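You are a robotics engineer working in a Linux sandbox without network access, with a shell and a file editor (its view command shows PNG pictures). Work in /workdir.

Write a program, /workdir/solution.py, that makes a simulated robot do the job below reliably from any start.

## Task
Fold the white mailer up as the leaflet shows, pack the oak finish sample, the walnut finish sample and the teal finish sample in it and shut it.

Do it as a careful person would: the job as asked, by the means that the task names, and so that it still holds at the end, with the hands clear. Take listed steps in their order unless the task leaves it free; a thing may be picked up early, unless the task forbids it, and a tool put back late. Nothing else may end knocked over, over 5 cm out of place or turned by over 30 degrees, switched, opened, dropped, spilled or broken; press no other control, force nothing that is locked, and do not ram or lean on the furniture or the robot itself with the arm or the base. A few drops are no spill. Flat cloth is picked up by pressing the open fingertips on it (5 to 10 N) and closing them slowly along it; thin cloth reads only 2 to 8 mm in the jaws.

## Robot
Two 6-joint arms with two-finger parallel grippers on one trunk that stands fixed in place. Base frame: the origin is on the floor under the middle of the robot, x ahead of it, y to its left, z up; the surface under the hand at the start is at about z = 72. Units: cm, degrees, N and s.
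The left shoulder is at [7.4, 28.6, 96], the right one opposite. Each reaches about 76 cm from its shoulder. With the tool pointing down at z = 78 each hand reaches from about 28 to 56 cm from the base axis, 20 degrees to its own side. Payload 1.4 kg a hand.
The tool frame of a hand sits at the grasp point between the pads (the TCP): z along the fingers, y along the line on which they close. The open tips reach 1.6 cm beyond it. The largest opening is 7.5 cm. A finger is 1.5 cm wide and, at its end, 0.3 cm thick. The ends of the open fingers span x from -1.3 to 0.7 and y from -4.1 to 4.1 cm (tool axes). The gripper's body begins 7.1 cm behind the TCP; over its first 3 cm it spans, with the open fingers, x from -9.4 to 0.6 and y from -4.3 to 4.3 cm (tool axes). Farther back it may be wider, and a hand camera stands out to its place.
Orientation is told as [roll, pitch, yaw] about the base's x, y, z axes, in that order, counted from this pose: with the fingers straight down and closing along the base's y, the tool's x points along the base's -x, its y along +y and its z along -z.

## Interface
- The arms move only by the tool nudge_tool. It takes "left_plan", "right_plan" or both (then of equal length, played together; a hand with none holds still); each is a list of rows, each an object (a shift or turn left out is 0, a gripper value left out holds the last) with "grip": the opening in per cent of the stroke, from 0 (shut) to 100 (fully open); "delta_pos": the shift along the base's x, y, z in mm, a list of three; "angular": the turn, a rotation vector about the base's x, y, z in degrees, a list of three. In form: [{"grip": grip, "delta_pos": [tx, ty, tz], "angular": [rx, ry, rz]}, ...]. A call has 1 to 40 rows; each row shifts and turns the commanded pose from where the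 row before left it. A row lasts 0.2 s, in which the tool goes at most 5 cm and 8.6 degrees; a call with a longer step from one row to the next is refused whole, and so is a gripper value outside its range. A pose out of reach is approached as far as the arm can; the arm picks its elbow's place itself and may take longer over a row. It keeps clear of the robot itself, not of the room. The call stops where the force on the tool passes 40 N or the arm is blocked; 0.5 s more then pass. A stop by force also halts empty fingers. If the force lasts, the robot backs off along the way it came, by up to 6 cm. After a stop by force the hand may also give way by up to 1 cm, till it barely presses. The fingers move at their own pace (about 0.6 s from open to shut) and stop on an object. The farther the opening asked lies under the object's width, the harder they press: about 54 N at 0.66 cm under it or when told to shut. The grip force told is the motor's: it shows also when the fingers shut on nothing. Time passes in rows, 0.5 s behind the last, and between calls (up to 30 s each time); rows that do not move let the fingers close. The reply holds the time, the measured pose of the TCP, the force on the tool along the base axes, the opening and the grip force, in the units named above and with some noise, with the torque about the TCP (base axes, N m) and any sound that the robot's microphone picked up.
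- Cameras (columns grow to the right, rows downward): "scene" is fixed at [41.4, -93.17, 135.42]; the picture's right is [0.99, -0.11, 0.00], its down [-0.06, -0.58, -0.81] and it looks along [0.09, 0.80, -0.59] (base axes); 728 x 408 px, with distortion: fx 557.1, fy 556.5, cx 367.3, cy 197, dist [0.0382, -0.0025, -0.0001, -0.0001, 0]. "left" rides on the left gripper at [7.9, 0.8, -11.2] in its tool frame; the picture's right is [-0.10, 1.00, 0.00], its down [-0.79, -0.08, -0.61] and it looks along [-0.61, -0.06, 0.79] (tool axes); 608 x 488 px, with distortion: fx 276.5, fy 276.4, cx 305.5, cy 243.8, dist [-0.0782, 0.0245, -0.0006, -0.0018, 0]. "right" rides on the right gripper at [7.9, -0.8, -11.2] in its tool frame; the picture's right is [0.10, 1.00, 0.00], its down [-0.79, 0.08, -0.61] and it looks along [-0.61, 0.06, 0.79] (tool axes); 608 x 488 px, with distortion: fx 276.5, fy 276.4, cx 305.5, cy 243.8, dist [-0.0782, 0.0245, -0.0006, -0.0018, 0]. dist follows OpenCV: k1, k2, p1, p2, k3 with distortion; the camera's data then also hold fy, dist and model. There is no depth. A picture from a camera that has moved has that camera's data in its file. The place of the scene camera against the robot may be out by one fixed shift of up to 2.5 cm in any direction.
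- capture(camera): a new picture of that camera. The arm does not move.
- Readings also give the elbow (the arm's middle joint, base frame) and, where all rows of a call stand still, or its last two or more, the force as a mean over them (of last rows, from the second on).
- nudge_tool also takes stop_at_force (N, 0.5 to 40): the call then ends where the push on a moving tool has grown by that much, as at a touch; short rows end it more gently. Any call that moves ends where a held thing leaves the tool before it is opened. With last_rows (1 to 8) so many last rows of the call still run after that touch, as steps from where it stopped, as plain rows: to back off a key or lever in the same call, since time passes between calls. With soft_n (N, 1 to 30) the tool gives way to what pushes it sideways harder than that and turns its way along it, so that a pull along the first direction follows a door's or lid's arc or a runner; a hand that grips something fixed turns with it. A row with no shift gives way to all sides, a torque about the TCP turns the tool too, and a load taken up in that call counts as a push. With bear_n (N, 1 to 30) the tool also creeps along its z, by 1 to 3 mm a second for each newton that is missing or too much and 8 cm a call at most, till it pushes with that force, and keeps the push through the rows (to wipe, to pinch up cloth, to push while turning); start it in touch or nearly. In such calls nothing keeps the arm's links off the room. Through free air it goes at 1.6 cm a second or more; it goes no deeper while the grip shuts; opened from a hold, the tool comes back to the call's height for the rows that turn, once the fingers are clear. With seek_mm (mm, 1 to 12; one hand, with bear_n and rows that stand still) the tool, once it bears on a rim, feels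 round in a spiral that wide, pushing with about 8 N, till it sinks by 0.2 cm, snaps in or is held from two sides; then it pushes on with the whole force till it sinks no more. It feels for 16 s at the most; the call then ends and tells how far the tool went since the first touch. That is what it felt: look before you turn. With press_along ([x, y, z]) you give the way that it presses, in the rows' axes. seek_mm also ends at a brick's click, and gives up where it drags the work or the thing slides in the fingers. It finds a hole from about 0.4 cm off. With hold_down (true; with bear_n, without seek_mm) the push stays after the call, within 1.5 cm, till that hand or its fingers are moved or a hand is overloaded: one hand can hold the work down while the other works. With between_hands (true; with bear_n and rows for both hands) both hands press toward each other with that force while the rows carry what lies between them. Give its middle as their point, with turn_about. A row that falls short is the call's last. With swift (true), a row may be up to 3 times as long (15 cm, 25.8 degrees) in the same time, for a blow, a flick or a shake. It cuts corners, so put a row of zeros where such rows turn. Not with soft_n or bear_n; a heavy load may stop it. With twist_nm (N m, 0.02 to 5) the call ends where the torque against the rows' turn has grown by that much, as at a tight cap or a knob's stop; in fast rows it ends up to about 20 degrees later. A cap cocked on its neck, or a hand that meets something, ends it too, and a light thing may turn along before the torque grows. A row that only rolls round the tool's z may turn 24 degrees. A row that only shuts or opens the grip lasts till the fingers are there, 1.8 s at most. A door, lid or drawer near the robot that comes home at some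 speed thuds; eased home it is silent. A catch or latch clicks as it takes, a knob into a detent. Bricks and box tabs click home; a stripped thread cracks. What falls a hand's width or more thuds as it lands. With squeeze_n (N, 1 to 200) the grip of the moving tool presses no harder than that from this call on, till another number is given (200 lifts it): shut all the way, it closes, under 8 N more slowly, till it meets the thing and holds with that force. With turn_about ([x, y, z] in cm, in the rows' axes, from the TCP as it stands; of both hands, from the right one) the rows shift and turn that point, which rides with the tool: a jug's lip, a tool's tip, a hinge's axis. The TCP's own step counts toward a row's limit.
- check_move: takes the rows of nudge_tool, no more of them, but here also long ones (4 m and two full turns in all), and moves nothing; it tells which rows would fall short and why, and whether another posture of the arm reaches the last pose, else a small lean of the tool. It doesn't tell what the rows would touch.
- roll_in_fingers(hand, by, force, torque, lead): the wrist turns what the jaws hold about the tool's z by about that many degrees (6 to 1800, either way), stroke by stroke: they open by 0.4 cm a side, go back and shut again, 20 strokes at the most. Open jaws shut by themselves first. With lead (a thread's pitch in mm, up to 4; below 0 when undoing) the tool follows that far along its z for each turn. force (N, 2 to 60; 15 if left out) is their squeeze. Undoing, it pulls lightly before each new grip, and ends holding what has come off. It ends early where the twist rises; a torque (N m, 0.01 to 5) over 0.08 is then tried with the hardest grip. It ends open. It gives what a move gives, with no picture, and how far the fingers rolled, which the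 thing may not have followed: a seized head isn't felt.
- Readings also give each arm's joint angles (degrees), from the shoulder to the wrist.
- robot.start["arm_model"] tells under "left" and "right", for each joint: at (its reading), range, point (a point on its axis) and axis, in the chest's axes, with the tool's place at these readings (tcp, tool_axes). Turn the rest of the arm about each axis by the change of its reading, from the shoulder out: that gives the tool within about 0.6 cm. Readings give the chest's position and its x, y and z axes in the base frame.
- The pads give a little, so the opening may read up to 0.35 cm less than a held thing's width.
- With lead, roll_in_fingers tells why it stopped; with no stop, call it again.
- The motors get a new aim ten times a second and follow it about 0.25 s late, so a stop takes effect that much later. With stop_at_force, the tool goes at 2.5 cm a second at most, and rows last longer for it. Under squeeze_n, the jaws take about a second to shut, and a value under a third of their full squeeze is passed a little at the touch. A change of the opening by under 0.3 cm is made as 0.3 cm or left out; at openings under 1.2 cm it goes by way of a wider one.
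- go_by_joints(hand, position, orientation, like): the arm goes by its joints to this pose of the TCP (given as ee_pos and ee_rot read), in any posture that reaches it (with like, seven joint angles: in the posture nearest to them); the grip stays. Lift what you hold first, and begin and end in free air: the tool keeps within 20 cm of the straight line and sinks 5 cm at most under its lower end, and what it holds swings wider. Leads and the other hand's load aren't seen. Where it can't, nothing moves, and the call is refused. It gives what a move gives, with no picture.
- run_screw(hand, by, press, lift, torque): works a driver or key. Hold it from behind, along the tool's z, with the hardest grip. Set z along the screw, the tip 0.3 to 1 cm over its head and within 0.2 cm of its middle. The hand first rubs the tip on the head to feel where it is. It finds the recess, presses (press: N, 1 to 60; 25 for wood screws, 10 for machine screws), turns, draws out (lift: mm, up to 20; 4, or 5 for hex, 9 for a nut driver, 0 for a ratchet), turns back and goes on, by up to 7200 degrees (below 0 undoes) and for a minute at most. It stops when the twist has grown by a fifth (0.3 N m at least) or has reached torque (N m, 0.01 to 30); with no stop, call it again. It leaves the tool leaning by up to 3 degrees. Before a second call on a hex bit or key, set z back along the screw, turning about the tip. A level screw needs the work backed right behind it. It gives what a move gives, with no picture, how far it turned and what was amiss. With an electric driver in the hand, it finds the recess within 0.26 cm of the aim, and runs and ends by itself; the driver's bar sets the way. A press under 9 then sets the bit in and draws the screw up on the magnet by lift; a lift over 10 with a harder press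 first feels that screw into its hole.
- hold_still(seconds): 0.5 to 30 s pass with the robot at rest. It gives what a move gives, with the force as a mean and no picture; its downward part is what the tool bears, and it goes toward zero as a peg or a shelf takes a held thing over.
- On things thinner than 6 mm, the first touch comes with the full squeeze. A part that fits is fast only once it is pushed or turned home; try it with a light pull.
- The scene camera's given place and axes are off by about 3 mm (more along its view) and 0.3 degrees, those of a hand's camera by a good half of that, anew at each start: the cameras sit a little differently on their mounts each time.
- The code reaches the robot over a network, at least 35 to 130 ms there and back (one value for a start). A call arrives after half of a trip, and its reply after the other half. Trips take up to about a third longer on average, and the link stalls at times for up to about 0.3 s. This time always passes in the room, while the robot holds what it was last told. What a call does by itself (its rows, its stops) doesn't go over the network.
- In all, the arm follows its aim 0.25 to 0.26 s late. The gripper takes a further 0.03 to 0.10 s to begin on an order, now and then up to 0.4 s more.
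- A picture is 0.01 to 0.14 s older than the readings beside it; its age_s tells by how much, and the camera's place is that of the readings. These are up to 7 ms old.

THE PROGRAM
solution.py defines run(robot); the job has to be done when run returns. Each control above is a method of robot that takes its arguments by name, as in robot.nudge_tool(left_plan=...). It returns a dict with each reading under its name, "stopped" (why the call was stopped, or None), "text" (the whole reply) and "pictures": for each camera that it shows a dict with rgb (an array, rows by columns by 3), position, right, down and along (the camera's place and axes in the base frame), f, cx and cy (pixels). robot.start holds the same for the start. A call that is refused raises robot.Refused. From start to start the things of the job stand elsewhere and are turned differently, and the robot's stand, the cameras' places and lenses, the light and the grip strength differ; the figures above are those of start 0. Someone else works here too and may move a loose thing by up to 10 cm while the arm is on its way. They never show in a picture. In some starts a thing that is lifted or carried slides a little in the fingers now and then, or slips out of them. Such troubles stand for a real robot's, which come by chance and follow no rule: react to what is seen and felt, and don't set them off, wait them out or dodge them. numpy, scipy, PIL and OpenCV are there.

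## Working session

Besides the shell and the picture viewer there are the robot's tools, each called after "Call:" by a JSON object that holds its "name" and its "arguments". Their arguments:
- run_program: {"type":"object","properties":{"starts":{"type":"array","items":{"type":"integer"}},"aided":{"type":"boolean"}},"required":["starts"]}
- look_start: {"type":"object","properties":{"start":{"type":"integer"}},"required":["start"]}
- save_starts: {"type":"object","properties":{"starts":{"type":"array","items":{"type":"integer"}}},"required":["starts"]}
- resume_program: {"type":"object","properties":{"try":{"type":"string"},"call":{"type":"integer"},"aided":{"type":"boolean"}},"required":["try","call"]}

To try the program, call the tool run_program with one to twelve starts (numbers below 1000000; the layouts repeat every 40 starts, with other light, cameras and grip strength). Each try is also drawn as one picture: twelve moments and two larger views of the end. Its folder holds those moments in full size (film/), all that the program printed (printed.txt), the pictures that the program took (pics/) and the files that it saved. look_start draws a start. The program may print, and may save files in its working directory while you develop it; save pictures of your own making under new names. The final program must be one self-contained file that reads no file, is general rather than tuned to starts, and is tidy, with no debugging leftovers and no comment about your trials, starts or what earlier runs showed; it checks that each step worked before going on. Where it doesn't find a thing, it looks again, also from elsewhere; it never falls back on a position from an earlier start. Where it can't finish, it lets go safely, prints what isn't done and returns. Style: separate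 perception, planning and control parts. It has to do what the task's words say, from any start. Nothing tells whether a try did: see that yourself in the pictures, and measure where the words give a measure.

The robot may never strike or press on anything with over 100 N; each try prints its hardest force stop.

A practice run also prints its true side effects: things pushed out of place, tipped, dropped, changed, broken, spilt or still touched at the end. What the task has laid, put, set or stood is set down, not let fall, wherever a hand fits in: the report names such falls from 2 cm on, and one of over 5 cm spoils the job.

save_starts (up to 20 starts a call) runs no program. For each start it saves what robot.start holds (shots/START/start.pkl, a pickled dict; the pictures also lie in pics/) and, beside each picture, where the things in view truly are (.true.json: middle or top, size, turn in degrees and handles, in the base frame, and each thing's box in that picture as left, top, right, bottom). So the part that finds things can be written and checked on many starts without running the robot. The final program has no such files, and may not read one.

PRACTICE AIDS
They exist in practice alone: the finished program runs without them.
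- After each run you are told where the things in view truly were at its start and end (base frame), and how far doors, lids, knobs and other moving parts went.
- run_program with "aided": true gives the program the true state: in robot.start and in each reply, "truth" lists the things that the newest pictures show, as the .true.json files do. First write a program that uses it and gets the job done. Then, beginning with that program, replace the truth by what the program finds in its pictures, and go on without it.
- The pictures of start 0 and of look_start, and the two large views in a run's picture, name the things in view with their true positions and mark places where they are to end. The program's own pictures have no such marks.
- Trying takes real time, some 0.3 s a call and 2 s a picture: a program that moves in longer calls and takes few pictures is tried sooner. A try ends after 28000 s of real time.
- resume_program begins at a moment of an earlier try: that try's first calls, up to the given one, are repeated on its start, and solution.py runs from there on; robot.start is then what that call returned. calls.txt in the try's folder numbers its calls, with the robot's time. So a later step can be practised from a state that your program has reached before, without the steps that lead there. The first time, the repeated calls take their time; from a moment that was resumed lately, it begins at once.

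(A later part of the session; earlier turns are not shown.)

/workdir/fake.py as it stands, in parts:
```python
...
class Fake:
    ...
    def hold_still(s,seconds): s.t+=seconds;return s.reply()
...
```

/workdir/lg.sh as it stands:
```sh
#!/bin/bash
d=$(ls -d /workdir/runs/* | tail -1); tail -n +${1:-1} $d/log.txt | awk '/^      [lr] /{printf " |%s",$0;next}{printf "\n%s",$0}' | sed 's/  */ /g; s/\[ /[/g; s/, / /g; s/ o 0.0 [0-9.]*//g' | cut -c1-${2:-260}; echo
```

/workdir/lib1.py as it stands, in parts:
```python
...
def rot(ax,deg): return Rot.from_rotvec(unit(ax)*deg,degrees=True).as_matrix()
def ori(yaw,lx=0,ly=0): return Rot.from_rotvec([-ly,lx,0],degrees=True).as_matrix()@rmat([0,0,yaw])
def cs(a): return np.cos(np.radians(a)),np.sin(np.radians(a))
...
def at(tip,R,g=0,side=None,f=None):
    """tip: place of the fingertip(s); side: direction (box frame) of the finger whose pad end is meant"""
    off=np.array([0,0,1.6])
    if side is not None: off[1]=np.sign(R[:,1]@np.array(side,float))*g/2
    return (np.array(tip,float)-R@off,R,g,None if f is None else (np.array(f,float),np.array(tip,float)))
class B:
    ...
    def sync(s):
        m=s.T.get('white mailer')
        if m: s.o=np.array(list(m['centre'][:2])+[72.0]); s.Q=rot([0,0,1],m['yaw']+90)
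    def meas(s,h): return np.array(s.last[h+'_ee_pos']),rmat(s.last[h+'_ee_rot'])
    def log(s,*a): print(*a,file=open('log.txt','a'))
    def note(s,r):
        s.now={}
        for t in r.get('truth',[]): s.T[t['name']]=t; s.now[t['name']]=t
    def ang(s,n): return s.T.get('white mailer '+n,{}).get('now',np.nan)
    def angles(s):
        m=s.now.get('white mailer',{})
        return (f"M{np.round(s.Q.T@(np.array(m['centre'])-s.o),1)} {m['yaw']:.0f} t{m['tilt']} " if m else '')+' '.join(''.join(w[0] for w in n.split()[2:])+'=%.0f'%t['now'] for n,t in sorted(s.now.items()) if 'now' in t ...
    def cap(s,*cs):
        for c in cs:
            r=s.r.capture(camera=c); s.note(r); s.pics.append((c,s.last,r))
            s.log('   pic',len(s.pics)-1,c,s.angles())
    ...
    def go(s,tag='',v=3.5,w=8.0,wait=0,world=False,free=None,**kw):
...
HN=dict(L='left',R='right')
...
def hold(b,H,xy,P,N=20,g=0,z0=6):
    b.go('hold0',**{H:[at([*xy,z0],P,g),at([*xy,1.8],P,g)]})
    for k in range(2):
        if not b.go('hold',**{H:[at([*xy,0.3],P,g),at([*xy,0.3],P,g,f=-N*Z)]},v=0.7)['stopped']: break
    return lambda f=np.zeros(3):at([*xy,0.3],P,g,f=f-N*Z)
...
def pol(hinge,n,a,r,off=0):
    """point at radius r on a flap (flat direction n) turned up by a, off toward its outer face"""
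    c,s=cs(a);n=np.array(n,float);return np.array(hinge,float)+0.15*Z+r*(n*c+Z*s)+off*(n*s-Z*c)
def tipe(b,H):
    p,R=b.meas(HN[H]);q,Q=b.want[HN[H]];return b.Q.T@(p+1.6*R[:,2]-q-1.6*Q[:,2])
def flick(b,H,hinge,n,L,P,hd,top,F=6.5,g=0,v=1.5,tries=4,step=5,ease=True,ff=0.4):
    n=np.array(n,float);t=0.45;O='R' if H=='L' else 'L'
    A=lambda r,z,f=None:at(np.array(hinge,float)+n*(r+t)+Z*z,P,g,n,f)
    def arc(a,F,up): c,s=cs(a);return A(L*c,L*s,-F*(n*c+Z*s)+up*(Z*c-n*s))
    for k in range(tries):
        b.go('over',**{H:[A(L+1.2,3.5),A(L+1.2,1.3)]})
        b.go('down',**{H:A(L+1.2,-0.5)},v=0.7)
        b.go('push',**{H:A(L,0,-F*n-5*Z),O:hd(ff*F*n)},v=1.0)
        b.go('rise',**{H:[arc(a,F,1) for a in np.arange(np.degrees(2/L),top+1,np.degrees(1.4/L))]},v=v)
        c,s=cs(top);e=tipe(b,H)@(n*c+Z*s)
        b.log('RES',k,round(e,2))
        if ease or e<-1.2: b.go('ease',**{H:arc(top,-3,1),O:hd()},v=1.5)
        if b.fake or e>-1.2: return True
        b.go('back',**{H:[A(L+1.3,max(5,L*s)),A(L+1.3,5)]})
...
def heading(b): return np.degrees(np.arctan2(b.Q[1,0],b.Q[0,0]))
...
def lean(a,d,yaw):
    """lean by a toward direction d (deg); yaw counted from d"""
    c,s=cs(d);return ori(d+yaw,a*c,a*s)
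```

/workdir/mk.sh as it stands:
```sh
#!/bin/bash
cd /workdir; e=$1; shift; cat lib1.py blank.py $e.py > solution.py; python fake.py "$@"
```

```bash
cd /workdir && ./lg.sh 1 200 | grep -v -E '^(over|down|hold0|park| pic)'
```

```text
hold t 39.9 M[0. 0. 0.2] -15 t0 | l [10.5 -0.3 0.8] e [0.2 -0.3 0.5] F [0.3 -0.6 12.4]
push t 44.0 M[0. 0. 0.2] -15 t0 | l [10.3 -0.3 0.8] e [0. -0.3 0.5] F [1.4 2.1 12.3] | r [-11.7 -3.8 0.3] e [0.9 -0.3 0.3] F [-2.1 -4.1 4.4]
rise t 46.9 M[0. 0. 0.2] -15 t0 | r [-5.6 -3.5 12.1] e [2.3 0. 0. ] F [-1.7 -1.5 0.1]
RES 0 -1.67
ease t 48.1 M[0. 0. 0.2] -15 t0 | l [10.4 -0.3 0.9] e [0.1 -0.3 0.6] F [1.0 0.5 13.0] | r [-8.6 -3.6 12.4] e [-0.6 -0.1 0.5] F [1.0 0.5 -0.4]
back t 49.5 M[0. 0. 0.2] -15 t0 | r [-13.8 -3.7 5.4] e [0.1 -0.2 0.4] F [-0.3 0.3 0.0]
push t 53.4 M[0. 0. 0.2] -15 t0 | l [10.3 -0.3 0.9] e [0. -0.3 0.6] F [2.7 4.0 12.5] | r [-11.7 -3.8 0.3] e [0.9 -0.3 0.3] F [-1.5 -5.0 3.3]
rise t 56.2 M[0. 0. 0.2] -15 t0 | r [-5.5 -3.6 12. ] e [2.4 -0.1 -0. ] F [-2.7 -0.7 -0.1]
RES 1 -1.85
ease t 57.5 M[0. 0. 0.2] -15 t0 | l [10.4 -0.3 0.8] e [0.1 -0.3 0.5] F [1.8 1.9 13.6] | r [-8.6 -3.5 12.3] e [-0.6 0. 0.4] F [-1.7 -2.0 -0.6]
back t 58.9 M[0. 0. 0.2] -15 t0 | r [-13.9 -3.8 5.5] e [-0.1 -0.3 0.5] F [0.5 -0.2 0.4]
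push t 62.8 M[0. 0. 0.2] -15 t0 | l [10.3 -0.3 0.8] e [0. -0.3 0.5] F [2.2 2.9 12.1] | r [-11.7 -3.9 0.3] e [0.9 -0.4 0.3] F [-2.3 -5.2 3.0]
rise t 65.7 M[1.1 -0. 3.6] -15 t36 bw=36 fw=6 l=0 | r [-7.8 -3.9 11.5] e [0.1 -0.4 -0.6] F [-0.4 -4.1 1.1]
RES 2 -0.42
ease t 66.9 M[0. 0. 0.8] -15 t7 bw=7 fw=1 | l [10.4 -0.3 0.8] e [0.1 -0.3 0.5] F [2.8 1.9 12.7] | r [-8.8 -3.7 12.5] e [-0.7 -0.2 0.6] F [-1.0 -1.0 -0.2]
out t 70.3 M[0. 0. 0.8] -15 t7 bw=7 fw=1 | r [-11. -3.8 1.4] e [-0.3 -0.3 0.2] F [-0.8 -0.3 0.5]
up t 73.5 M[5.3 0.1 5.8] -15 t87 bw=87 fw=1 l=0 | r [5.3 -3.6 12.3] e [-0.3 -0.1 0.9] F [-2.9 -2.8 1.1]
up t 74.5 M[6.6 0. 5.7] -15 t101 bw=100 fw=1 l=0 | r [8. -3.6 12.3] e [0.4 -0.1 1.7] F [-2.2 -3.6 2.5]
up t 76.0 M[7.3 0. 5.5] -15 t108 bw=108 fw=1 l=0 | r [7.7 -3.2 6.1] e [-2. 0.3 -2.8] F [-3.2 -5.4 2.2]
up t 77.4 M[9.2 0.1 4.5] -15 t130 bw=129 fw=1 l=1 | r [11.8 -3.6 8.3] e [0.2 -0.1 0.7] F [-3.0 -3.4 1.0]
up t 78.4 M[9.6 -0. 4.1] -15 t136 bw=135 fw=1 l=1 | r [12.5 -3.5 7.7] e [0.1 -0. 0.9] F [-2.3 -4.7 1.8]
dn t 95.8 M[4.9 0.1 5.8] -15 t82 bw=82 fw=1 l=1 | r [1.8 -3.6 11.7] e [-0.2 -0.1 -0.4] F [0.5 1.3 -0.1]
rel t 98.5 M[4.4 0.1 5.7] -15 t78 bw=78 fw=1 l=0 | l [6.8 -0.2 12.9] e [-0.1 -0.2 -0.2] F [-0.3 0.3 -0.1]
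rock t 103.5 M[-0.2 0. 0.9] -14 t8 bw=66 fw=2 | l [-1.2 -0.3 1.4] e [-0.3 -0.3 0.5] F [0.7 -0.4 0.5] | r [-11. -3.5 1.5] e [-0.4 -0. 0.2] F [-0.7 -0.3 -0.6]
hold t 106.0 M[0. 0. 0.1] -14 t0 bw=66 fw=9 | l [-0.6 -0.4 0.4] e [-0.2 -0.4 0.1] F [0.9 -0.2 17.2]
M M[0. 0. 0.1] -14 t0 bw=66 fw=9
fw t 107.8 M[0.1 -0.1 0.1] -14 t0 bw=66 fw=23 | r [-10.7 -3.5 2.7] e [-0.8 -0. -0.4] F [-1.4 -4.7 -2.4]
fw t 109.1 M[0.3 -0.1 0.1] -13 t0 bw=67 fw=49 | r [-8.6 -3.6 5.1] e [-0.1 -0.1 0.7] F [1.8 -4.3 -2.8]
fw t 110.1 M[0.3 -0.1 0.1] -13 t0 bw=67 fw=69 | r [-6.8 -3.5 5.9] e [0.1 -0. 0.9] F [-0.8 -4.2 0.2]
fw t 111.2 M[0.3 -0.1 0.1] -13 t0 bw=67 fw=81 | r [-5.5 -3.3 4.9] e [-0.3 0.2 -0.2] F [-0.4 -3.9 0.8]
fw t 112.2 M[0.3 -0.1 0.1] -13 t0 bw=67 fw=78 | r [-5.2 -3.3 3. ] e [-1.7 0.2 -1.6] F [-2.5 -6.6 2.2]
fw t 113.7 M[0.9 -0.1 0.1] -11 t0 bw=67 fw=67 | r [-4.4 -3.4 1.4] e [-2.1 0.1 -2.2] F [-3.1 -7.3 0.8]
rel t 129.6 M[0.9 -0.1 0.1] -11 t0 bw=67 fw=40 | r [-13.4 -3.2 11.9] e [-0.4 0.3 -0.1] F [-0.5 -1.2 -0.9]
rel t 132.1 M[0.9 -0.1 0.1] -11 t0 bw=67 fw=40 | l [-0.9 -0.2 13.8] e [0.1 -0.2 -0.2] F [0.5 0.1 -0.7]
```

```bash
cd /workdir
cat > e5.py <<'E'
def trial(b,y,P,g,F,dn,gap,v,h=2.8):
    n=np.array([-1.,0,0]);t=0.4 if g==0 else 0;L=17.78;hinge=np.array([5.65,y,0])
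    A=lambda r,z,f=None:at(hinge+n*(r+t)+Z*z,P,g,n,f)
    b.go('down',R=[A(L+gap,2.0),A(L+gap,-0.5)],v=0.9)
    b.go('push',R=A(L,0,-F*n-dn*Z),v=1.0)
    b.go('rise',R=A(L,h,-F*n+Z),v=v);o=L*cs(b.ang('back wall')+b.ang('front wall')*.36)[1]
    b.go('back',R=[A(L+1.5,h),A(L+1,2)],v=4)
    return '%.1f'%o
def main(b):
    for g,yaw,lx,ly in [(0,-135,-6,0),(0,-148,-2,0),(7.5,-90,-10,6),(7.5,-90,-10,0),(7.5,-90,-15,6),(7.5,-90,-10,12),(7.5,-90,-20,6),(7.5,-75,-12,3),(7.5,-105,-12,3)]:
        P=ori(yaw,lx,ly);o=[]
        for y,F in ((-3.5,3),(-6,4),(3,5),(-3.5,7),(-5,9)):
            b.go('over',R=at([-14,y,4],P,g,[-1,0,0]))
            o.append(trial(b,y,P,g,F,0.6*F,1.0,1.5))
        b.log('RES',(g,yaw,lx,ly),*o,b.ang('front wall'))
E
./mk.sh e5 21 40.7 11 75 | grep -v 'ik0.0 arms' | head -4
```

```text
time 307
```

Call:
{"name": "resume_program", "arguments": {"try": "027_start21", "call": 27, "aided": true}}

```text
start 21: the program ran to its end; ended at 353 s after 225 calls; force stops 0; side effects: sample mailer back is still touched; picture: runs/035_start21/film.png
truly, at the start (base frame, cm): white mailer middle [40.7, 5.3, 72.1], turned -67.0 degrees; oak finish sample middle [36.9, -24.5, 74.2], turned -94.0 degrees; white mailer inside top [41.0, 5.5, 72.3], turned -67.0 degrees; walnut finish sample middle [45.8, -25.0, 74.2], turned -94.0 degrees; teal finish sample middle [54.8, -25.6, 74.2], turned -94.0 degrees; white mailer front wall middle [32.5, 1.8, 72.1], turned to 0.0 degrees (shut 90.0, open 0.0); white mailer left front ear middle [27.9, 12.9, 72.1], turned to -0.0 degrees (shut 90.0, open 0.0); sample board middle [45.8, -25.0, 72.7], turned -94.0 degrees; white mailer right front ear middle [37.3, -9.2, 72.1], turned to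 -0.0 degrees (shut 90.0, open 0.0); white mailer left outer wall middle [35.5, 17.3, 72.1], turned to -0.0 degrees (shut 90.0, open 0.0); white mailer right inner wall middle [48.6, -13.3, 72.1], turned to 0.0 degrees (shut 90.0, open 0.0); white mailer left wall top middle [34.1, 20.6, 72.1], turned to 0.0 degrees (shut 90.0, open 0.0); white mailer right wall top middle [47.2, -10.0, 72.1], turned to 0.0 degrees (shut 90.0, open 0.0); white mailer right outer wall middle [45.8, -6.7, 72.1], turned to -0.0 degrees (shut 90.0, open 0.0); white mailer left inner wall middle [32.7, 23.9, 72.1], turned to 0.0 degrees (shut 90.0, open 0.0); white mailer back wall middle [48.9, 8.8, 72.1], turned to -0.0 degrees (shut 90.0, open 0.0)
truly, at the end (base frame, cm): white mailer middle [40.7, 10.9, 72.2], turned -15.0 degrees; white mailer inside top [40.8, 11.3, 72.3], turned -15.0 degrees; walnut finish sample middle [45.8, -25.0, 74.2], turned -94.0 degrees; teal finish sample middle [54.8, -25.6, 74.2], turned -94.0 degrees; white mailer back wall middle [43.0, 19.5, 72.1], turned to -0.0 degrees (shut 90.0, open 0.0); white mailer lid middle [45.2, 28.0, 72.2], turned to 0.3 degrees (shut 90.0, open 0.0); white mailer right front ear middle [50.0, -0.6, 72.2], turned to -0.0 degrees (shut 90.0, open 0.0); white mailer front wall middle [38.4, 2.3, 72.2], turned to 0.5 degrees (shut 90.0, open 0.0); white mailer right back ear middle [54.5, 16.3, 72.2], turned to 0.1 degrees (shut 90.0, open 0.0); white mailer right lid wing middle [55.9, 25.1, 72.2], turned to 0.1 degrees (shut 90.0, open 0.0); white mailer right outer wall middle [53.3, 7.6, 72.2], turned to 0.0 degrees (shut 90.0, open 0.0); white mailer left back ear middle [31.3, 22.5, 72.2], turned to 0.1 degrees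 (shut 90.0, open 0.0); white mailer left lid wing middle [34.5, 30.8, 72.2], turned to 0.1 degrees (shut 90.0, open 0.0); white mailer tuck flap middle [47.3, 36.1, 72.2], turned to -0.0 degrees (shut 90.0, open 0.0); white mailer right wall top middle [56.8, 6.6, 72.2], turned to -0.0 degrees (shut 90.0, open 0.0); white mailer right inner wall middle [60.2, 5.7, 72.2], turned to 0.0 degrees (shut 90.0, open 0.0)
truly, parts that move: white mailer front wall turns from 90 (shut) to 0 (open) degrees: 0 at the start, -0.1 to 3.5 on the way, 0.5 at the end; white mailer left front ear turns from 90 (shut) to 0 (open) degrees: -0 at the start, -0.1 to -0 on the way, -0 at the end; white mailer right front ear turns from 90 (shut) to 0 (open) degrees: -0 at the start, -0.1 to 0.1 on the way, -0 at the end; white mailer left outer wall turns from 90 (shut) to 0 (open) degrees: -0 at the start, -0 to 0.1 on the way, 0 at the end; white mailer right inner wall turns from 90 (shut) to 0 (open) degrees: 0 at the start, 0 to 0 on the way, 0 at the end; white mailer left wall top turns from 90 (shut) to 0 (open) degrees: 0 at the start, 0 to 0 on the way, 0 at the end; white mailer right wall top turns from 90 (shut) to 0 (open) degrees: 0 at the start, -0.1 to 0 on the way, -0 at the end; white mailer right outer wall turns from 90 (shut) to 0 (open) degrees: -0 at the start, -0 to 0.1 on the way, 0 at the end
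```

```bash
cd /workdir && ./lg.sh | grep -E 'RES|stopped|short'
```

```text
RES (0 -135 -6 0) -0.0 -0.0 0.0 0.0 2.8 0.6
RES (0 -148 -2 0) 0.0 0.1 0.1 2.6 3.0 0.6
RES (7.5 -90 -10 6) 0.0 0.1 2.6 2.8 2.6 0.7
RES (7.5 -90 -10 0) 0.1 0.1 2.9 2.8 3.2 0.5
RES (7.5 -90 -15 6) 0.0 0.1 0.1 2.5 2.8 0.6
RES (7.5 -90 -10 12) 0.1 2.4 2.4 2.6 2.7 0.7
RES (7.5 -90 -20 6) -0.0 0.1 2.5 2.8 -0.0 -0.0
RES (7.5 -75 -12 3) -0.0 -0.0 -0.0 -0.0 0.1 0.5
RES (7.5 -105 -12 3) 0.1 2.8 2.6 3.0 3.1 0.5
```

```bash
cd /workdir
python - <<'E'
s=open('/workdir/lib1.py').read()
a=s.index("def flick(");c=s.index("J1=dict")
s=s[:a]+'''def flick(b,H,hinge,n,L,P,hd,top,F=7.5,v=1.5,tries=4,ff=0.3):
    n=np.array(n,float);O='R' if H=='L' else 'L'
    A=lambda r,z,f=None:at(np.array(hinge,float)+n*r+Z*z,P,7.5,n,f)
    def arc(a,F,up): c,s=cs(a);return A(L*c,L*s,-F*(n*c+Z*s)+up*(Z*c-n*s))
    for k in range(tries):
        b.go('over',**{H:[A(L+1.3,3.5),A(L+1.3,1.3)]})
        b.go('down',**{H:A(L+1.3,-0.5)},v=0.7)
        b.go('push',**{H:A(L,0,-F*n-0.6*F*Z),O:hd(ff*F*n)},v=1.0)
        b.go('rise',**{H:[arc(a,F,1) for a in np.arange(np.degrees(2/L),top+1,np.degrees(1.4/L))]},v=v)
        c,s=cs(top);e=tipe(b,H)@(n*c+Z*s)
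        b.log('RES',k,round(e,2))
        b.go('ease',**{H:arc(top,-3,1),O:hd()},v=1.5)
        if b.fake or e>-1.3: return True
        b.go('back',**{H:[A(L+1.3,max(5,L*s)),A(L+1.3,5)]})
def tipm(b,H):
    p,R=b.meas(HN[H]);return b.Q.T@(p+1.6*R[:,2]-b.o)
def swing(b,H,hinge,n,a0,a1,r,pose,F0,Fmax,tag='sw',u=Z,step=14,off=0.4,v=1.5):
    """push a flap round its hinge; the push follows the angle that the fingertip has reached"""
    n=np.array(n,float);u=np.array(u,float);hinge=np.array(hinge,float);a=a0;F=F0;cr=0;stall=0
    rr=r if callable(r) else (lambda a:r)
    for k in range(24):
        t=min(a+step,a1);c,s=cs(t);cm,sm=cs((a+t)/2)
        p=hinge+(rr(t)+cr)*(n*c+u*s)+off*(n*s-u*c)
        b.go(tag,**{H:at(p,pose(t),f=F*(u*cm-n*sm))},v=v)
        d=(p if b.fake else tipm(b,H))-hinge;rm=np.hypot(d@n,d@u);am=(np.degrees(np.arctan2(d@u,d@n)+off/rm)+60)%360-60
        lag=np.radians(t-am)*rm;stall=stall+1 if F>=Fmax and am<a+2 else 0
        F=np.clip(F+1.2*lag,0,Fmax);cr=np.clip(cr+0.6*(rr(am)-rm),-1.5,1.5);a=am
        b.log('   am %.0f rm %.1f F %.1f'%(am,rm,F))
        if a>=a1-3 or stall>=1: break
    return a
'''+s[c:]
open('/workdir/lib1.py','w').write(s)
E
cat > e7.py <<'E'
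def main(b):
    X=np.array([1.,0,0]);y=-3.5
    HL=lambda l:lean(l,np.interp(l,[15,50],[-4,5]),-90)
    FP=ori(-102,-11,5)
    b.go('park',R=at([-15,y,7],FP,7.5,-X),L=at([10.3,0,8],HL(57)))
    hd=hold(b,'L',(10.3,0),HL(57),12)
    if not flick(b,'R',[5.65,y,0],-X,17.78,FP,hd,42,ff=0.2): return
    HB=[5.65,y,0];HF=[-5.65,y,0]
    P=lambda l:lean(l,170,90)
    b.go('out',R=[at([-14,y,14],P(10)),at([-15,y,3],P(35)),at([-13.5,y,1.0],P(42)),at([-10.7,y,1.2],P(42))],v=2.5)
    ru=lambda a:np.interp(a,[5,30,80,120],[16.3,16,12,10.5]);pu=lambda a:P(np.interp(a,[5,60,100,140],[42,50,45,40]))
    up=lambda a:(pol(HB,-X,a,ru(a),0.4),pu(a))
    b.go('up',R=[at(*up(a)) for a in np.arange(8,80,7)],v=2.5)
    swing(b,'R',HB,-X,76,134,ru,pu,3,5,step=12,v=2.5)
    b.note(b.r.hold_still(seconds=6))
    b.go('dn',R=[at(*up(a)) for a in np.arange(124,66,-7)],v=2.5)
    lt=lambda a:at(pol([5.65,0,0],-X,a,np.interp(a,[0,50,90],[6.05,11,13]),-0.15),HL(np.interp(a,[0,40,90],[12,22,50])))
    b.go('rel',L=[at([10.3,0,0.3],HL(57)),at([10.5,0,4],HL(55)),lt(90)],v=2)
    As=np.arange(75,0,-7.)
    b.go('rock',L=[lt(a) for a in As],R=[at(up(a-9)[0]*[1,1,0]+Z*max(1.3,up(a-9)[0][2]),up(a-9)[1]) for a in As[:-1]]+[at([-10.6,y,1.3],P(42))],v=1.5)
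    b.go('hold',L=[at([-.4,0,0.3],HL(12)),at([-.4,0,0.3],HL(12),f=-18*Z)],v=0.7)
    b.cap('scene');b.sync()
    pf=lambda a:P(np.interp(a,[30,60,110,140],[42,30,35,50]))
    swing(b,'R',HF,-X,20,135,lambda a:np.interp(a,[30,140],[5.2,4.8]),pf,5.5,9)
    pr=pol(HF,-X,140,4.6,0.4)
    b.go('press',R=at(pr,P(52),f=[4,0,-6]),v=1.5)
    b.A=dict(fw=140,bw=62)
    b.go('rel',L=[at([-.4,0,0.3],HL(12)),at([1,0,3],HL(15)),at([3,0,12],HL(15))],v=2.5)
    b.go('press',R=at(pr,P(63),f=[3,0,-10]),v=1.5)
    S=lambda l:lean(l,12,-90)
    b.go('over',L=[at([8,3,24],S(20)),at([21,3,24],S(30)),at([20,3,14],S(45)),at([14,2,8],S(55))],v=4.5,free='fw')
    b.cap('scene')
    pb=lambda a:S(np.interp(a,[60,140],[55,25]))
    swing(b,'L',[5.65,2,0],X,58,142,7.3,pb,4,6.5)
    b.cap('scene');b.note(b.r.hold_still(seconds=20));b.log(b.angles())
    b.go('rel',L=[at(pol([5.65,2,0],X,a,7.3,0.4),pb(a)) for a in np.arange(140,65,-10)]+[at([13,2,8],S(50))],v=2.5)
    b.go('rel',R=[at(pol(HF,-X,a,4.8,0.4),P(np.interp(a,[70,140],[40,60]))) for a in np.arange(140,69,-10)]+[at([-11,y,6],P(40)),at([-13,y,12],P(20))],v=2.5)
    b.cap('scene','left','right');b.note(b.r.hold_still(seconds=10));b.log(b.angles())
E
./mk.sh e7 21 40.7 11 75
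```

```text
!! sw ik0.0 arms 1.0 rail f1 plat 14.6 cam low 11.5 rail  r[34 43 99  3 70 63] lim55
!! sw ik0.0 arms 0.3 rail f1 plat 14.3 cam low 10.7 rail  r[35 45 98  2 71 64] lim54
!! sw ik0.0 arms 0.1 rail f1 plat 13.5 cam low 9.0 rail  r[ 35  47 100  -5  70  65] lim53
!! sw ik0.0 arms 0.2 rail f1 plat 12.7 cam low 6.5 rail  r[ 34  49 105 -16  68  67] lim51
!! sw ik0.0 arms 1.3 rail f1 plat 12.5 cam low 5.6 rail  r[ 34  50 106 -18  68  67] lim51
!! over ik3.6 arms 17.0 f2 rail plat 16.8 cam low 9.5 rail card 3.1 l.f1 tuck l[-13  56  79  66  38 -27] lim0
time 102
```

```bash
cd /workdir && sed -i 's/at(\[8,3,24\],S(20)),at(\[21,3,24\],S(30)),at(\[20,3,14\],S(45))/at([8,3,24],ori(-78,15,25)),at([21,3,24],ori(-78,25,30)),at([20,3,14],ori(-78,42,20))/' e7.py && ./mk.sh e7 21 40.7 11 75 | grep -v 'rail f1'
```

```text
time 102
```

Call:
{"name": "resume_program", "arguments": {"try": "027_start21", "call": 24, "aided": true}}

```text
start 21: the program ran to its end; ended at 154 s after 59 calls; force stops 0; side effects: none; picture: runs/036_start21/film.png
truly, at the start (base frame, cm): white mailer middle [40.7, 5.3, 72.1], turned -67.0 degrees; oak finish sample middle [36.9, -24.5, 74.2], turned -94.0 degrees; white mailer inside top [41.0, 5.5, 72.3], turned -67.0 degrees; walnut finish sample middle [45.8, -25.0, 74.2], turned -94.0 degrees; teal finish sample middle [54.8, -25.6, 74.2], turned -94.0 degrees; white mailer front wall middle [32.5, 1.8, 72.1], turned to 0.0 degrees (shut 90.0, open 0.0); white mailer left front ear middle [27.9, 12.9, 72.1], turned to -0.0 degrees (shut 90.0, open 0.0); sample board middle [45.8, -25.0, 72.7], turned -94.0 degrees; white mailer right front ear middle [37.3, -9.2, 72.1], turned to -0.0 degrees (shut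 90.0, open 0.0); white mailer left outer wall middle [35.5, 17.3, 72.1], turned to -0.0 degrees (shut 90.0, open 0.0); white mailer right inner wall middle [48.6, -13.3, 72.1], turned to 0.0 degrees (shut 90.0, open 0.0); white mailer left wall top middle [34.1, 20.6, 72.1], turned to 0.0 degrees (shut 90.0, open 0.0); white mailer right wall top middle [47.2, -10.0, 72.1], turned to 0.0 degrees (shut 90.0, open 0.0); white mailer right outer wall middle [45.8, -6.7, 72.1], turned to -0.0 degrees (shut 90.0, open 0.0); white mailer left inner wall middle [32.7, 23.9, 72.1], turned to 0.0 degrees (shut 90.0, open 0.0); white mailer back wall middle [48.9, 8.8, 72.1], turned to -0.0 degrees (shut 90.0, open 0.0)
truly, at the end (base frame, cm): white mailer middle [39.4, 12.8, 72.2], turned 15.0 degrees; oak finish sample middle [36.9, -24.5, 74.2], turned -94.0 degrees; white mailer inside top [39.3, 13.2, 72.3], turned 15.0 degrees; walnut finish sample middle [45.8, -25.0, 74.2], turned -94.0 degrees; teal finish sample middle [54.8, -25.6, 74.2], turned -94.0 degrees; white mailer lid middle [37.3, 20.7, 83.9], turned to 0.1 degrees (shut 90.0, open 0.0); white mailer right lid wing middle [48.1, 23.6, 83.9], turned to 0.1 degrees (shut 90.0, open 0.0); white mailer back wall middle [37.8, 19.0, 75.3], turned to 77.8 degrees (shut 90.0, open 0.0); white mailer right back ear middle [49.4, 22.0, 75.2], turned to -1.1 degrees (shut 90.0, open 0.0); white mailer tuck flap middle [36.9, 22.4, 92.1], turned to 0.0 degrees (shut 90.0, open 0.0); white mailer front wall middle [41.1, 6.3, 75.2], turned to 70.2 degrees (shut 90.0, open 0.0); white mailer right outer wall middle [52.1, 16.1, 72.2], turned to 0.0 degrees (shut 90.0, open 0.0); white mailer left lid wing middle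 [26.6, 17.9, 83.9], turned to 0.0 degrees (shut 90.0, open 0.0); white mailer right wall top middle [55.6, 17.1, 72.2], turned to -0.0 degrees (shut 90.0, open 0.0); white mailer left back ear middle [26.2, 15.9, 75.2], turned to -1.1 degrees (shut 90.0, open 0.0); white mailer right front ear middle [52.7, 9.4, 75.1], turned to 0.0 degrees (shut 90.0, open 0.0)
truly, parts that move: white mailer front wall turns from 90 (shut) to 0 (open) degrees: 0 at the start, 0 to 122.7 on the way, 70.2 at the end; white mailer left front ear turns from 90 (shut) to 0 (open) degrees: -0 at the start, -0 to -0 on the way, 0 at the end; white mailer right front ear turns from 90 (shut) to 0 (open) degrees: -0 at the start, -0 to 0.1 on the way, 0 at the end; white mailer left outer wall turns from 90 (shut) to 0 (open) degrees: -0 at the start, -0.3 to 0.5 on the way, -0 at the end; white mailer right inner wall turns from 90 (shut) to 0 (open) degrees: 0 at the start, 0 to 0 on the way, 0 at the end; white mailer left wall top turns from 90 (shut) to 0 (open) degrees: 0 at the start, 0 to 0 on the way, -0 at the end; white mailer right wall top turns from 90 (shut) to 0 (open) degrees: 0 at the start, 0 to 0 on the way, -0 at the end; white mailer right outer wall turns from 90 (shut) to 0 (open) degrees: -0 at the start, -0.2 to 0.5 on the way, 0 at the end
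```

```bash
cd /workdir && ./lg.sh 1 150 | grep -v -E '^(down|hold0|park| pic)' | sed 's/ | [lr] \[[^]]*\] e/ e/' | awk '/^ am/{printf "%s",$0;next}{printf "\n%s",$0}'
```

```text
hold t 39.9 M[0. 0. 0.2] -15 t0 e [0.2 -0.3 0.5] F [-1.2 -2.2 13.4]
over t 41.1 M[0. 0. 0.2] -15 t0 e [-0.1 -0. 0.2] F [-0.6 -0.7 -0.1] o 7.51 0.0
push t 44.2 M[0. 0. 0.2] -15 t0 e [0. -0.3 0.5] F [1.1 0.1 12.3] | r [-7.6 -4.5 1.3] e [1. -0.2 0.5] F [-0.8 -5.4 3.2] o 7.51 0.5
rise t 47.0 M[0. 0. 0.4] -15 t2 bw=2 e [3. -0.2 0.2] F [-1.4 -1.3 -0.1] o 7.51 0.1
RES 0 -2.08
ease t 48.4 M[0. 0. 0.4] -15 t2 bw=2 e [0.1 -0.3 0.5] F [1.7 0.3 12.4] | r [-4.6 -4.4 13.2] e [-0.6 -0.1 0.5] F [2.3 1.5 -0.1] o 7
back t 49.8 M[0. 0. 0.4] -15 t2 bw=2 e [-0. -0.2 0.6] F [-0.6 0.0 0.2] o 7.51 0.1
over t 50.8 M[0. 0. 0.4] -15 t2 bw=2 e [-0. -0.2 0.3] F [0.7 2.1 -0.8] o 7.51 0.0
push t 53.9 M[0. 0. 0.4] -15 t2 bw=2 e [0.1 -0.3 0.5] F [0.4 1.6 12.6] | r [-7.5 -4.6 1.3] e [1.1 -0.3 0.5] F [-3.5 -5.6 3.6] o 7.
rise t 56.8 M[1.3 0. 3.8] -15 t40 bw=40 fw=6 l=0 e [0.9 -0.3 -0.2] F [-1.4 -4.1 1.2] o 7.51 0.2
RES 1 -0.79
ease t 58.0 M[0. 0. 1.] -15 t8 bw=8 fw=1 e [0.1 -0.3 0.5] F [1.0 0.7 12.3] | r [-4.6 -4.3 13.1] e [-0.7 -0. 0.5] F [1.0 0.7 -0.2] 
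out t 61.3 M[0. 0. 1.] -15 t8 bw=8 fw=1 e [-0.1 -0.2 0.3] F [-0.9 -0.5 0.7]
up t 64.1 M[3.4 -0. 5.4] -15 t67 bw=66 fw=2 e [-1.1 -0.2 -0.6] F [-2.5 -3.0 1.2]
sw t 65.1 M[5.1 0. 5.8] -15 t84 bw=84 fw=2 e [0.2 -0.1 0.7] F [-2.7 -3.0 0.2] am 89 rm 12.4 F 2.8
sw t 66.2 M[6.6 0. 5.7] -15 t100 bw=100 fw=2 e [0.8 -0. 1.6] F [-1.3 -1.8 2.1] am 103 rm 12.5 F 2.2
sw t 67.3 M[7.9 0. 5.4] -15 t114 bw=113 fw=2 low=0 l=0 row=0 e [1.2 -0.1 2.8] F [-1.8 -2.9 3.4] am 115 rm 12.5 F 2.3
sw t 68.2 M[8.8 0.1 4.9] -15 t124 bw=124 fw=1 l=0 e [0.6 0. 1.4] F [-3.4 -2.6 2.0] am 125 rm 10.5 F 2.7
sw t 69.0 M[9.4 0. 4.4] -15 t131 bw=131 fw=1 l=0 e [0.5 -0. 1.3] F [-3.0 -3.2 2.4] am 131 rm 10.3 F 3.4
dn t 78.3 M[4.4 0.1 5.7] -15 t78 bw=77 fw=1 l=0 e [-0.2 0.1 -0.2] F [1.2 -0.4 0.8]
rel t 81.1 M[4. 0. 5.6] -15 t74 bw=74 fw=1 l=0 e [0.2 -0.1 0.1] F [0.1 0.1 -0.9]
rock t 86.0 M[-0.1 -0. 1. ] -15 t9 bw=63 fw=2 e [0. -0.2 0.6] F [-3.7 1.0 1.9] | r [-10.7 -3.5 1.4] e [-0.1 0. 0.1] F [-1.0 0.1 -1
hold t 88.5 M[0. 0. 0.1] -14 t0 bw=63 fw=13 low=0 e [-0.2 -0.2 0. ] F [-0.9 -0.5 15.6]
sw t 90.1 M[0. 0. 0.1] -14 t0 bw=63 fw=26 low=0 e [-0.4 0.2 0. ] F [-2.4 -3.1 -3.8] am 32 rm 5.5 F 5.7
sw t 91.3 M[0.1 -0.1 0.1] -14 t0 bw=63 fw=40 e [-0.2 0.2 0.6] F [-2.2 -5.5 -1.2] am 49 rm 5.5 F 5.4
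sw t 92.5 M[0.1 -0.1 0.1] -14 t0 bw=63 fw=67 e [0.9 0.2 1.6] F [-4.0 -4.7 -0.1] am 78 rm 5.8 F 3.5
sw t 93.6 M[0.1 -0.1 0.1] -14 t0 bw=63 fw=69 e [-0.6 -0. 0.3] F [-2.4 -4.8 2.8] am 84 rm 4.5 F 4.3
sw t 94.4 M[0.1 -0.1 0.1] -14 t0 bw=63 fw=71 e [-0.8 -0. 0. ] F [-1.4 -5.9 0.6] am 87 rm 4.4 F 5.3
sw t 95.3 M[0.1 -0.1 0.1] -14 t0 bw=63 fw=78 e [-0.6 -0. -0.1] F [-3.5 -5.7 1.5] am 94 rm 4.5 F 6.0
sw t 96.2 M[0.1 -0.1 0.1] -14 t0 bw=63 fw=88 e [-0.6 0. -0.2] F [-0.9 -5.1 -0.2] am 101 rm 4.7 F 6.6
sw t 97.1 M[0.1 -0.1 0.1] -14 t0 bw=63 fw=104 e [-0.2 0.1 -0.1] F [-2.6 -5.8 2.1] am 114 rm 4.9 F 6.8
sw t 98.2 M[0.1 -0.1 0.1] -14 t0 bw=63 fw=122 e [-0.1 0.1 0.1] F [-1.5 -3.8 2.7] am 127 rm 5.0 F 6.9
sw t 99.2 M[0.1 -0.1 0.1] -14 t0 bw=63 fw=122 e [-0.5 0.2 0.4] F [-2.4 -8.2 8.1] am 127 rm 4.9 F 7.7
sw t 100.0 M[0.1 -0.1 0.1] -14 t0 bw=63 fw=122 e [-0.4 0.2 0.4] F [-3.2 -7.5 7.2] am 128 rm 4.9 F 8.5
sw t 101.0 M[0.1 -0.1 0.1] -14 t0 bw=63 fw=123 e [-0.4 0.2 0.5] F [-3.3 -9.7 7.4] am 128 rm 4.9 F 9.0
sw t 101.8 M[0.1 -0.1 0.1] -14 t0 bw=63 fw=123 e [-0.4 0.2 0.5] F [-3.2 -8.9 8.2] am 128 rm 4.9 F 9.0
press t 102.8 M[0.1 -0.1 0.1] -14 t0 bw=63 fw=123 e [-0.7 0.3 0.6] F [-1.6 -8.2 9.1]
rel t 105.1 M[2.7 0. 0.1] -11 t0 bw=63 fw=71 e [-0.1 -0.1 -0.1] F [-2.4 0.3 0.1]
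press t 106.3 M[2.7 0. 0.1] -11 t0 bw=63 fw=70 e [-1.4 1.1 -2.4] F [0.0 -1.4 6.0]
over t 109.3 M[2.7 0. 0.1] -11 t0 bw=63 fw=70 e [-0.1 -0.1 0.3] F [-2.5 -0.3 -0.3]
sw t 111.1 M[0.8 1.2 0.6] 6 t4 bw=84 fw=70 e [-1.3 0.2 1.1] F [-0.2 0.1 0.3] am 84 rm 8.0 F 2.1
sw t 112.1 M[0.5 1.6 0.5] 10 t3 bw=104 fw=70 e [-0.5 0.2 0.3] F [1.4 1.9 -0.4] am 101 rm 7.3 F 1.5
sw t 113.2 M[0.2 1.9 0.5] 14 t4 bw=118 fw=70 e [-0.1 0.2 0.2] F [0.4 1.5 -0.3] am 116 rm 7.1 F 1.4
sw t 114.2 M[-0.4 2.3 0.6] 20 t4 bw=131 fw=70 e [-0. 0.4 0.1] F [-0.6 1.4 0.8] am 129 rm 7.1 F 1.5
sw t 115.2 M[-0.4 2.4 0.2] 20 t0 bw=136 fw=70 lbe=-2 rbe=-2 e [1. 0.4 0. ] F [-1.9 3.8 2.4] am 136 rm 6.4 F 2.3
sw t 116.0 M[-1. 2.7 0.2] 27 t0 bw=137 fw=70 lbe=-3 rbe=-3 e [0.9 1. -0.3] F [-0.9 3.4 2.0] am 139 rm 6.9 F 2.7
M[-1.1 2.8 0.2] 28 t1 bw=138 fw=70 lbe=-5 rbe=-5
rel t 139.5 M[0.4 1.6 0.2] 11 t0 bw=80 fw=70 rbe=-1 e [-0.3 -0.2 0.1] F [-2.0 -0.5 0.5]
rel t 143.1 M[1.4 1.7 0.2] 15 t0 bw=78 fw=70 lbe=-1 rbe=-1 e [-0.3 0.1 -0.1] F [1.3 -0.3 -0.6]
M[1.4 1.7 0.2] 15 t0 bw=78 fw=70 lbe=-1 rbe=-1
```

```bash
cd /workdir
tail -3 runs/036_start21/calls.txt
cat > e8.py <<'E'
X=np.array([1.,0,0]);Y=np.array([0,1.,0])
def side(s,psi,lo,lr=0): return ori(-s*psi,-lr,s*lo)
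def gripfront(b,s,lo,fw):
    H='L' if s>0 else 'R';p=pol([-5.65,s*5,0],-X,fw,3.4);P=lambda t:rot(Y,-t)@side(s,90,lo)
    t=90-fw;up=-P(t)[:,2]
    b.go('g0',**{H:[at(p+[-1,s*4,12],P(t),5),at(p+up*5,P(t),5),at(p,P(t),5)]},v=2.5,free='fw')
    b.go('g1',**{H:at(p,P(t),0)},wait=3,squeeze_n=25)
    p=np.array([-5.65,s*5,3.55])
    return lambda N=0,f=np.zeros(3),t=0:at(p,P(t),0,f=f-N*Z)
def carry(b,H,hd,xy,head,n=12):
    o0=b.o.copy();h0=heading(b);o1=np.array([*xy,72.]);W=[]
    p,R,g,f=hd(1.5)
    for t in np.linspace(0,1,n+1):
        Q=rot(Z,h0+(head-h0)*t);o=o0+(o1-o0)*min(1,t*1.5)
        W.append((b.Q.T@(o+Q@p-b.o),b.Q.T@Q@R,0,(f[0],b.Q.T@(o+Q@f[1]-b.o))))
    b.go('carry',**{H:W},v=1.5,w=5,wait=2);b.o=o;b.Q=Q
    if b.fake: b.r.T['white mailer'].update(centre=[*xy,72.1],yaw=head-90)
def letgo(b,s,hd,lo):
    H='L' if s>0 else 'R';p,R,g,f=hd()
    b.go('open',**{H:[(p,R,0,None),(p,R,3,None)]},wait=2)
    b.go('off',**{H:[(p-R[:,2]*5,R,3,None),(p+[-1,s*6,12],R,3,None)]},free='fw')
def ear(b,s,e):
    H='L' if s>0 else 'R';k='lr'[s<0]+('be' if e>0 else 'fe');w=b.A['bw' if e>0 else 'fw'];z=3.0
    hinge=np.array([e*(5.65+z/np.tan(np.radians(w))),s*9.49,z]);n=s*Y;u=-e*X
    if e>0: pose=lambda a:side(s,*[np.interp(a,[0,50,90,140],v) for v in ([10,35,65,80],[48,42,32,25],[0,8,15,15])])
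    else: pose=lambda a:side(s,80,25)
    p=hinge+4.1*n-2.2*u
    b.go('e0',**{H:[at(p+5*n+[0,0,9],pose(0)),at(p+5*n+[0,0,2],pose(0)),at(p,pose(0))]},free='')
    a=swing(b,H,hinge,n,0,150,4.0,pose,1.8,3.5,k,u=u,off=0.8,step=20)
    b.note(b.r.hold_still(seconds=6));b.A[k]=78
    P=lambda a:at(hinge+4*(n*cs(a)[0]+u*cs(a)[1])+0.9*(n*cs(a)[1]-u*cs(a)[0]),pose(max(a,90)))
    b.go('e1',**{H:[P(a) for a in (125,100,75,60)]},v=2.5)
    b.go('e2',**{H:at([0,s*17,11],pose(90))},free=k)
def main(b):
    if b.fake:
        b.go('init',L=at([13,2,8],lean(50,12,-90)),R=at([-13,-3.5,12],lean(20,170,90)))
    b.A=dict(fw=70,bw=78)
    b.go('away',R=at([30,-18,92],ori(0),0),world=True)
    b.go('away',L=[at([16,12,14],ori(-78,40,25)),at([12,19,20],ori(-80,10,25)),at([-2,17,18],ori(-90,0,25))],free='')
    hd=gripfront(b,1,30,70)
    carry(b,'L',hd,(40,12),0)
    b.cap('scene');b.sync();b.A['fw']=90
    b.go('hold',L=hd(12),v=1)
    ear(b,-1,1);ear(b,-1,-1);b.cap('scene')
    letgo(b,1,hd,30);b.cap('scene');b.sync();b.A['fw']=75
    hd=gripfront(b,-1,30,75);b.go('hold',R=hd(12),v=1);b.A['fw']=90
    b.cap('scene');b.sync()
    ear(b,1,1);ear(b,1,-1);b.cap('scene')
    letgo(b,-1,hd,30);b.cap('scene','left','right');b.log(b.angles())
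E
./mk.sh e8 21 39.4 12.8 105
```

```text
81 143.3 s capture
82 143.5 s capture
83 154.1 s hold_still
!! g0 ik0.0 arms 0.1 m5 rail plat 4.0 cam low 7.3 cam card 3.0 l.f2 lfe l[ 50  48  89  47 125  61] lim16
!! carry ik0.0 arms 7.4 m5 rail plat 1.5 cam low 7.6 cam  l[ 15  23 132  17  62 -73] lim30
time 109
```

```bash
cd /workdir && sed -i 's/R=at(\[30,-18,92\]/R=at([30,-30,92]/; s/gripfront(b,1,30,70)/gripfront(b,1,25,70)/' e8.py && ./mk.sh e8 21 39.4 12.8 105
```

```text
time 109
```

Call:
{"name": "resume_program", "arguments": {"try": "036_start21", "call": 83, "aided": true}}

```text
start 21: the program ran to its end; ended at 229 s after 45 calls; force stops 0; side effects: sample mailer flap is still touched; picture: runs/037_start21/film.png
truly, at the start (base frame, cm): white mailer middle [40.7, 5.3, 72.1], turned -67.0 degrees; oak finish sample middle [36.9, -24.5, 74.2], turned -94.0 degrees; white mailer inside top [41.0, 5.5, 72.3], turned -67.0 degrees; walnut finish sample middle [45.8, -25.0, 74.2], turned -94.0 degrees; teal finish sample middle [54.8, -25.6, 74.2], turned -94.0 degrees; white mailer front wall middle [32.5, 1.8, 72.1], turned to 0.0 degrees (shut 90.0, open 0.0); white mailer left front ear middle [27.9, 12.9, 72.1], turned to -0.0 degrees (shut 90.0, open 0.0); sample board middle [45.8, -25.0, 72.7], turned -94.0 degrees; white mailer right front ear middle [37.3, -9.2, 72.1], turned to -0.0 degrees (shut 90.0, open 0.0); white mailer left outer wall middle [35.5, 17.3, 72.1], turned to -0.0 degrees (shut 90.0, open 0.0); white mailer right inner wall middle [48.6, -13.3, 72.1], turned to 0.0 degrees (shut 90.0, open 0.0); white mailer left wall top middle [34.1, 20.6, 72.1], turned to 0.0 degrees (shut 90.0, open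 0.0); white mailer right wall top middle [47.2, -10.0, 72.1], turned to 0.0 degrees (shut 90.0, open 0.0); white mailer right outer wall middle [45.8, -6.7, 72.1], turned to -0.0 degrees (shut 90.0, open 0.0); white mailer left inner wall middle [32.7, 23.9, 72.1], turned to 0.0 degrees (shut 90.0, open 0.0); white mailer back wall middle [48.9, 8.8, 72.1], turned to -0.0 degrees (shut 90.0, open 0.0)
truly, at the end (base frame, cm): white mailer middle [55.4, 5.2, 72.1], turned 103.0 degrees; oak finish sample middle [36.9, -24.5, 74.2], turned -94.0 degrees; white mailer inside top [55.0, 5.1, 72.3], turned 103.0 degrees; walnut finish sample middle [45.8, -25.1, 74.2], turned -94.0 degrees; teal finish sample middle [54.8, -25.6, 74.2], turned -94.0 degrees; white mailer lid middle [47.5, 3.3, 83.9], turned to 0.2 degrees (shut 90.0, open 0.0); white mailer tuck flap middle [45.8, 2.9, 92.1], turned to 1.2 degrees (shut 90.0, open 0.0); white mailer right back ear middle [46.5, 15.4, 75.2], turned to -1.0 degrees (shut 90.0, open 0.0); white mailer right lid wing middle [44.9, 14.1, 83.9], turned to 0.4 degrees (shut 90.0, open 0.0); white mailer left lid wing middle [50.0, -7.5, 83.9], turned to 0.3 degrees (shut 90.0, open 0.0); white mailer back wall middle [49.3, 3.8, 75.3], turned to 77.7 degrees (shut 90.0, open 0.0); white mailer right outer wall middle [52.4, 18.0, 72.2], turned to 0.0 degrees (shut 90.0, open 0.0); white mailer right wall top middle [51.6, 21.5, 72.1], turned to -0.0 degrees (shut 90.0, open 0.0); white mailer right inner wall middle [50.8, 24.9, 72.2], turned to 0.0 degrees (shut 90.0, open 0.0); white mailer left back ear middle [52.0, -7.9, 75.2], turned to -1.0 degrees (shut 90.0, open 0.0); white mailer right front ear middle [59.2,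 18.4, 75.1], turned to 0.0 degrees (shut 90.0, open 0.0)
truly, parts that move: white mailer front wall turns from 90 (shut) to 0 (open) degrees: 0 at the start, 0 to 122.7 on the way, 69.4 at the end; white mailer left front ear turns from 90 (shut) to 0 (open) degrees: -0 at the start, -0 to -0 on the way, 0 at the end; white mailer right front ear turns from 90 (shut) to 0 (open) degrees: -0 at the start, -0 to 0.1 on the way, 0 at the end; white mailer left outer wall turns from 90 (shut) to 0 (open) degrees: -0 at the start, -0.3 to 0.6 on the way, 0.4 at the end; white mailer right inner wall turns from 90 (shut) to 0 (open) degrees: 0 at the start, 0 to 0 on the way, 0 at the end; white mailer left wall top turns from 90 (shut) to 0 (open) degrees: 0 at the start, 0 to 0 on the way, -0 at the end; white mailer right wall top turns from 90 (shut) to 0 (open) degrees: 0 at the start, 0 to 0 on the way, -0 at the end; white mailer right outer wall turns from 90 (shut) to 0 (open) degrees: -0 at the start, -0.2 to 0.5 on the way, 0 at the end
```

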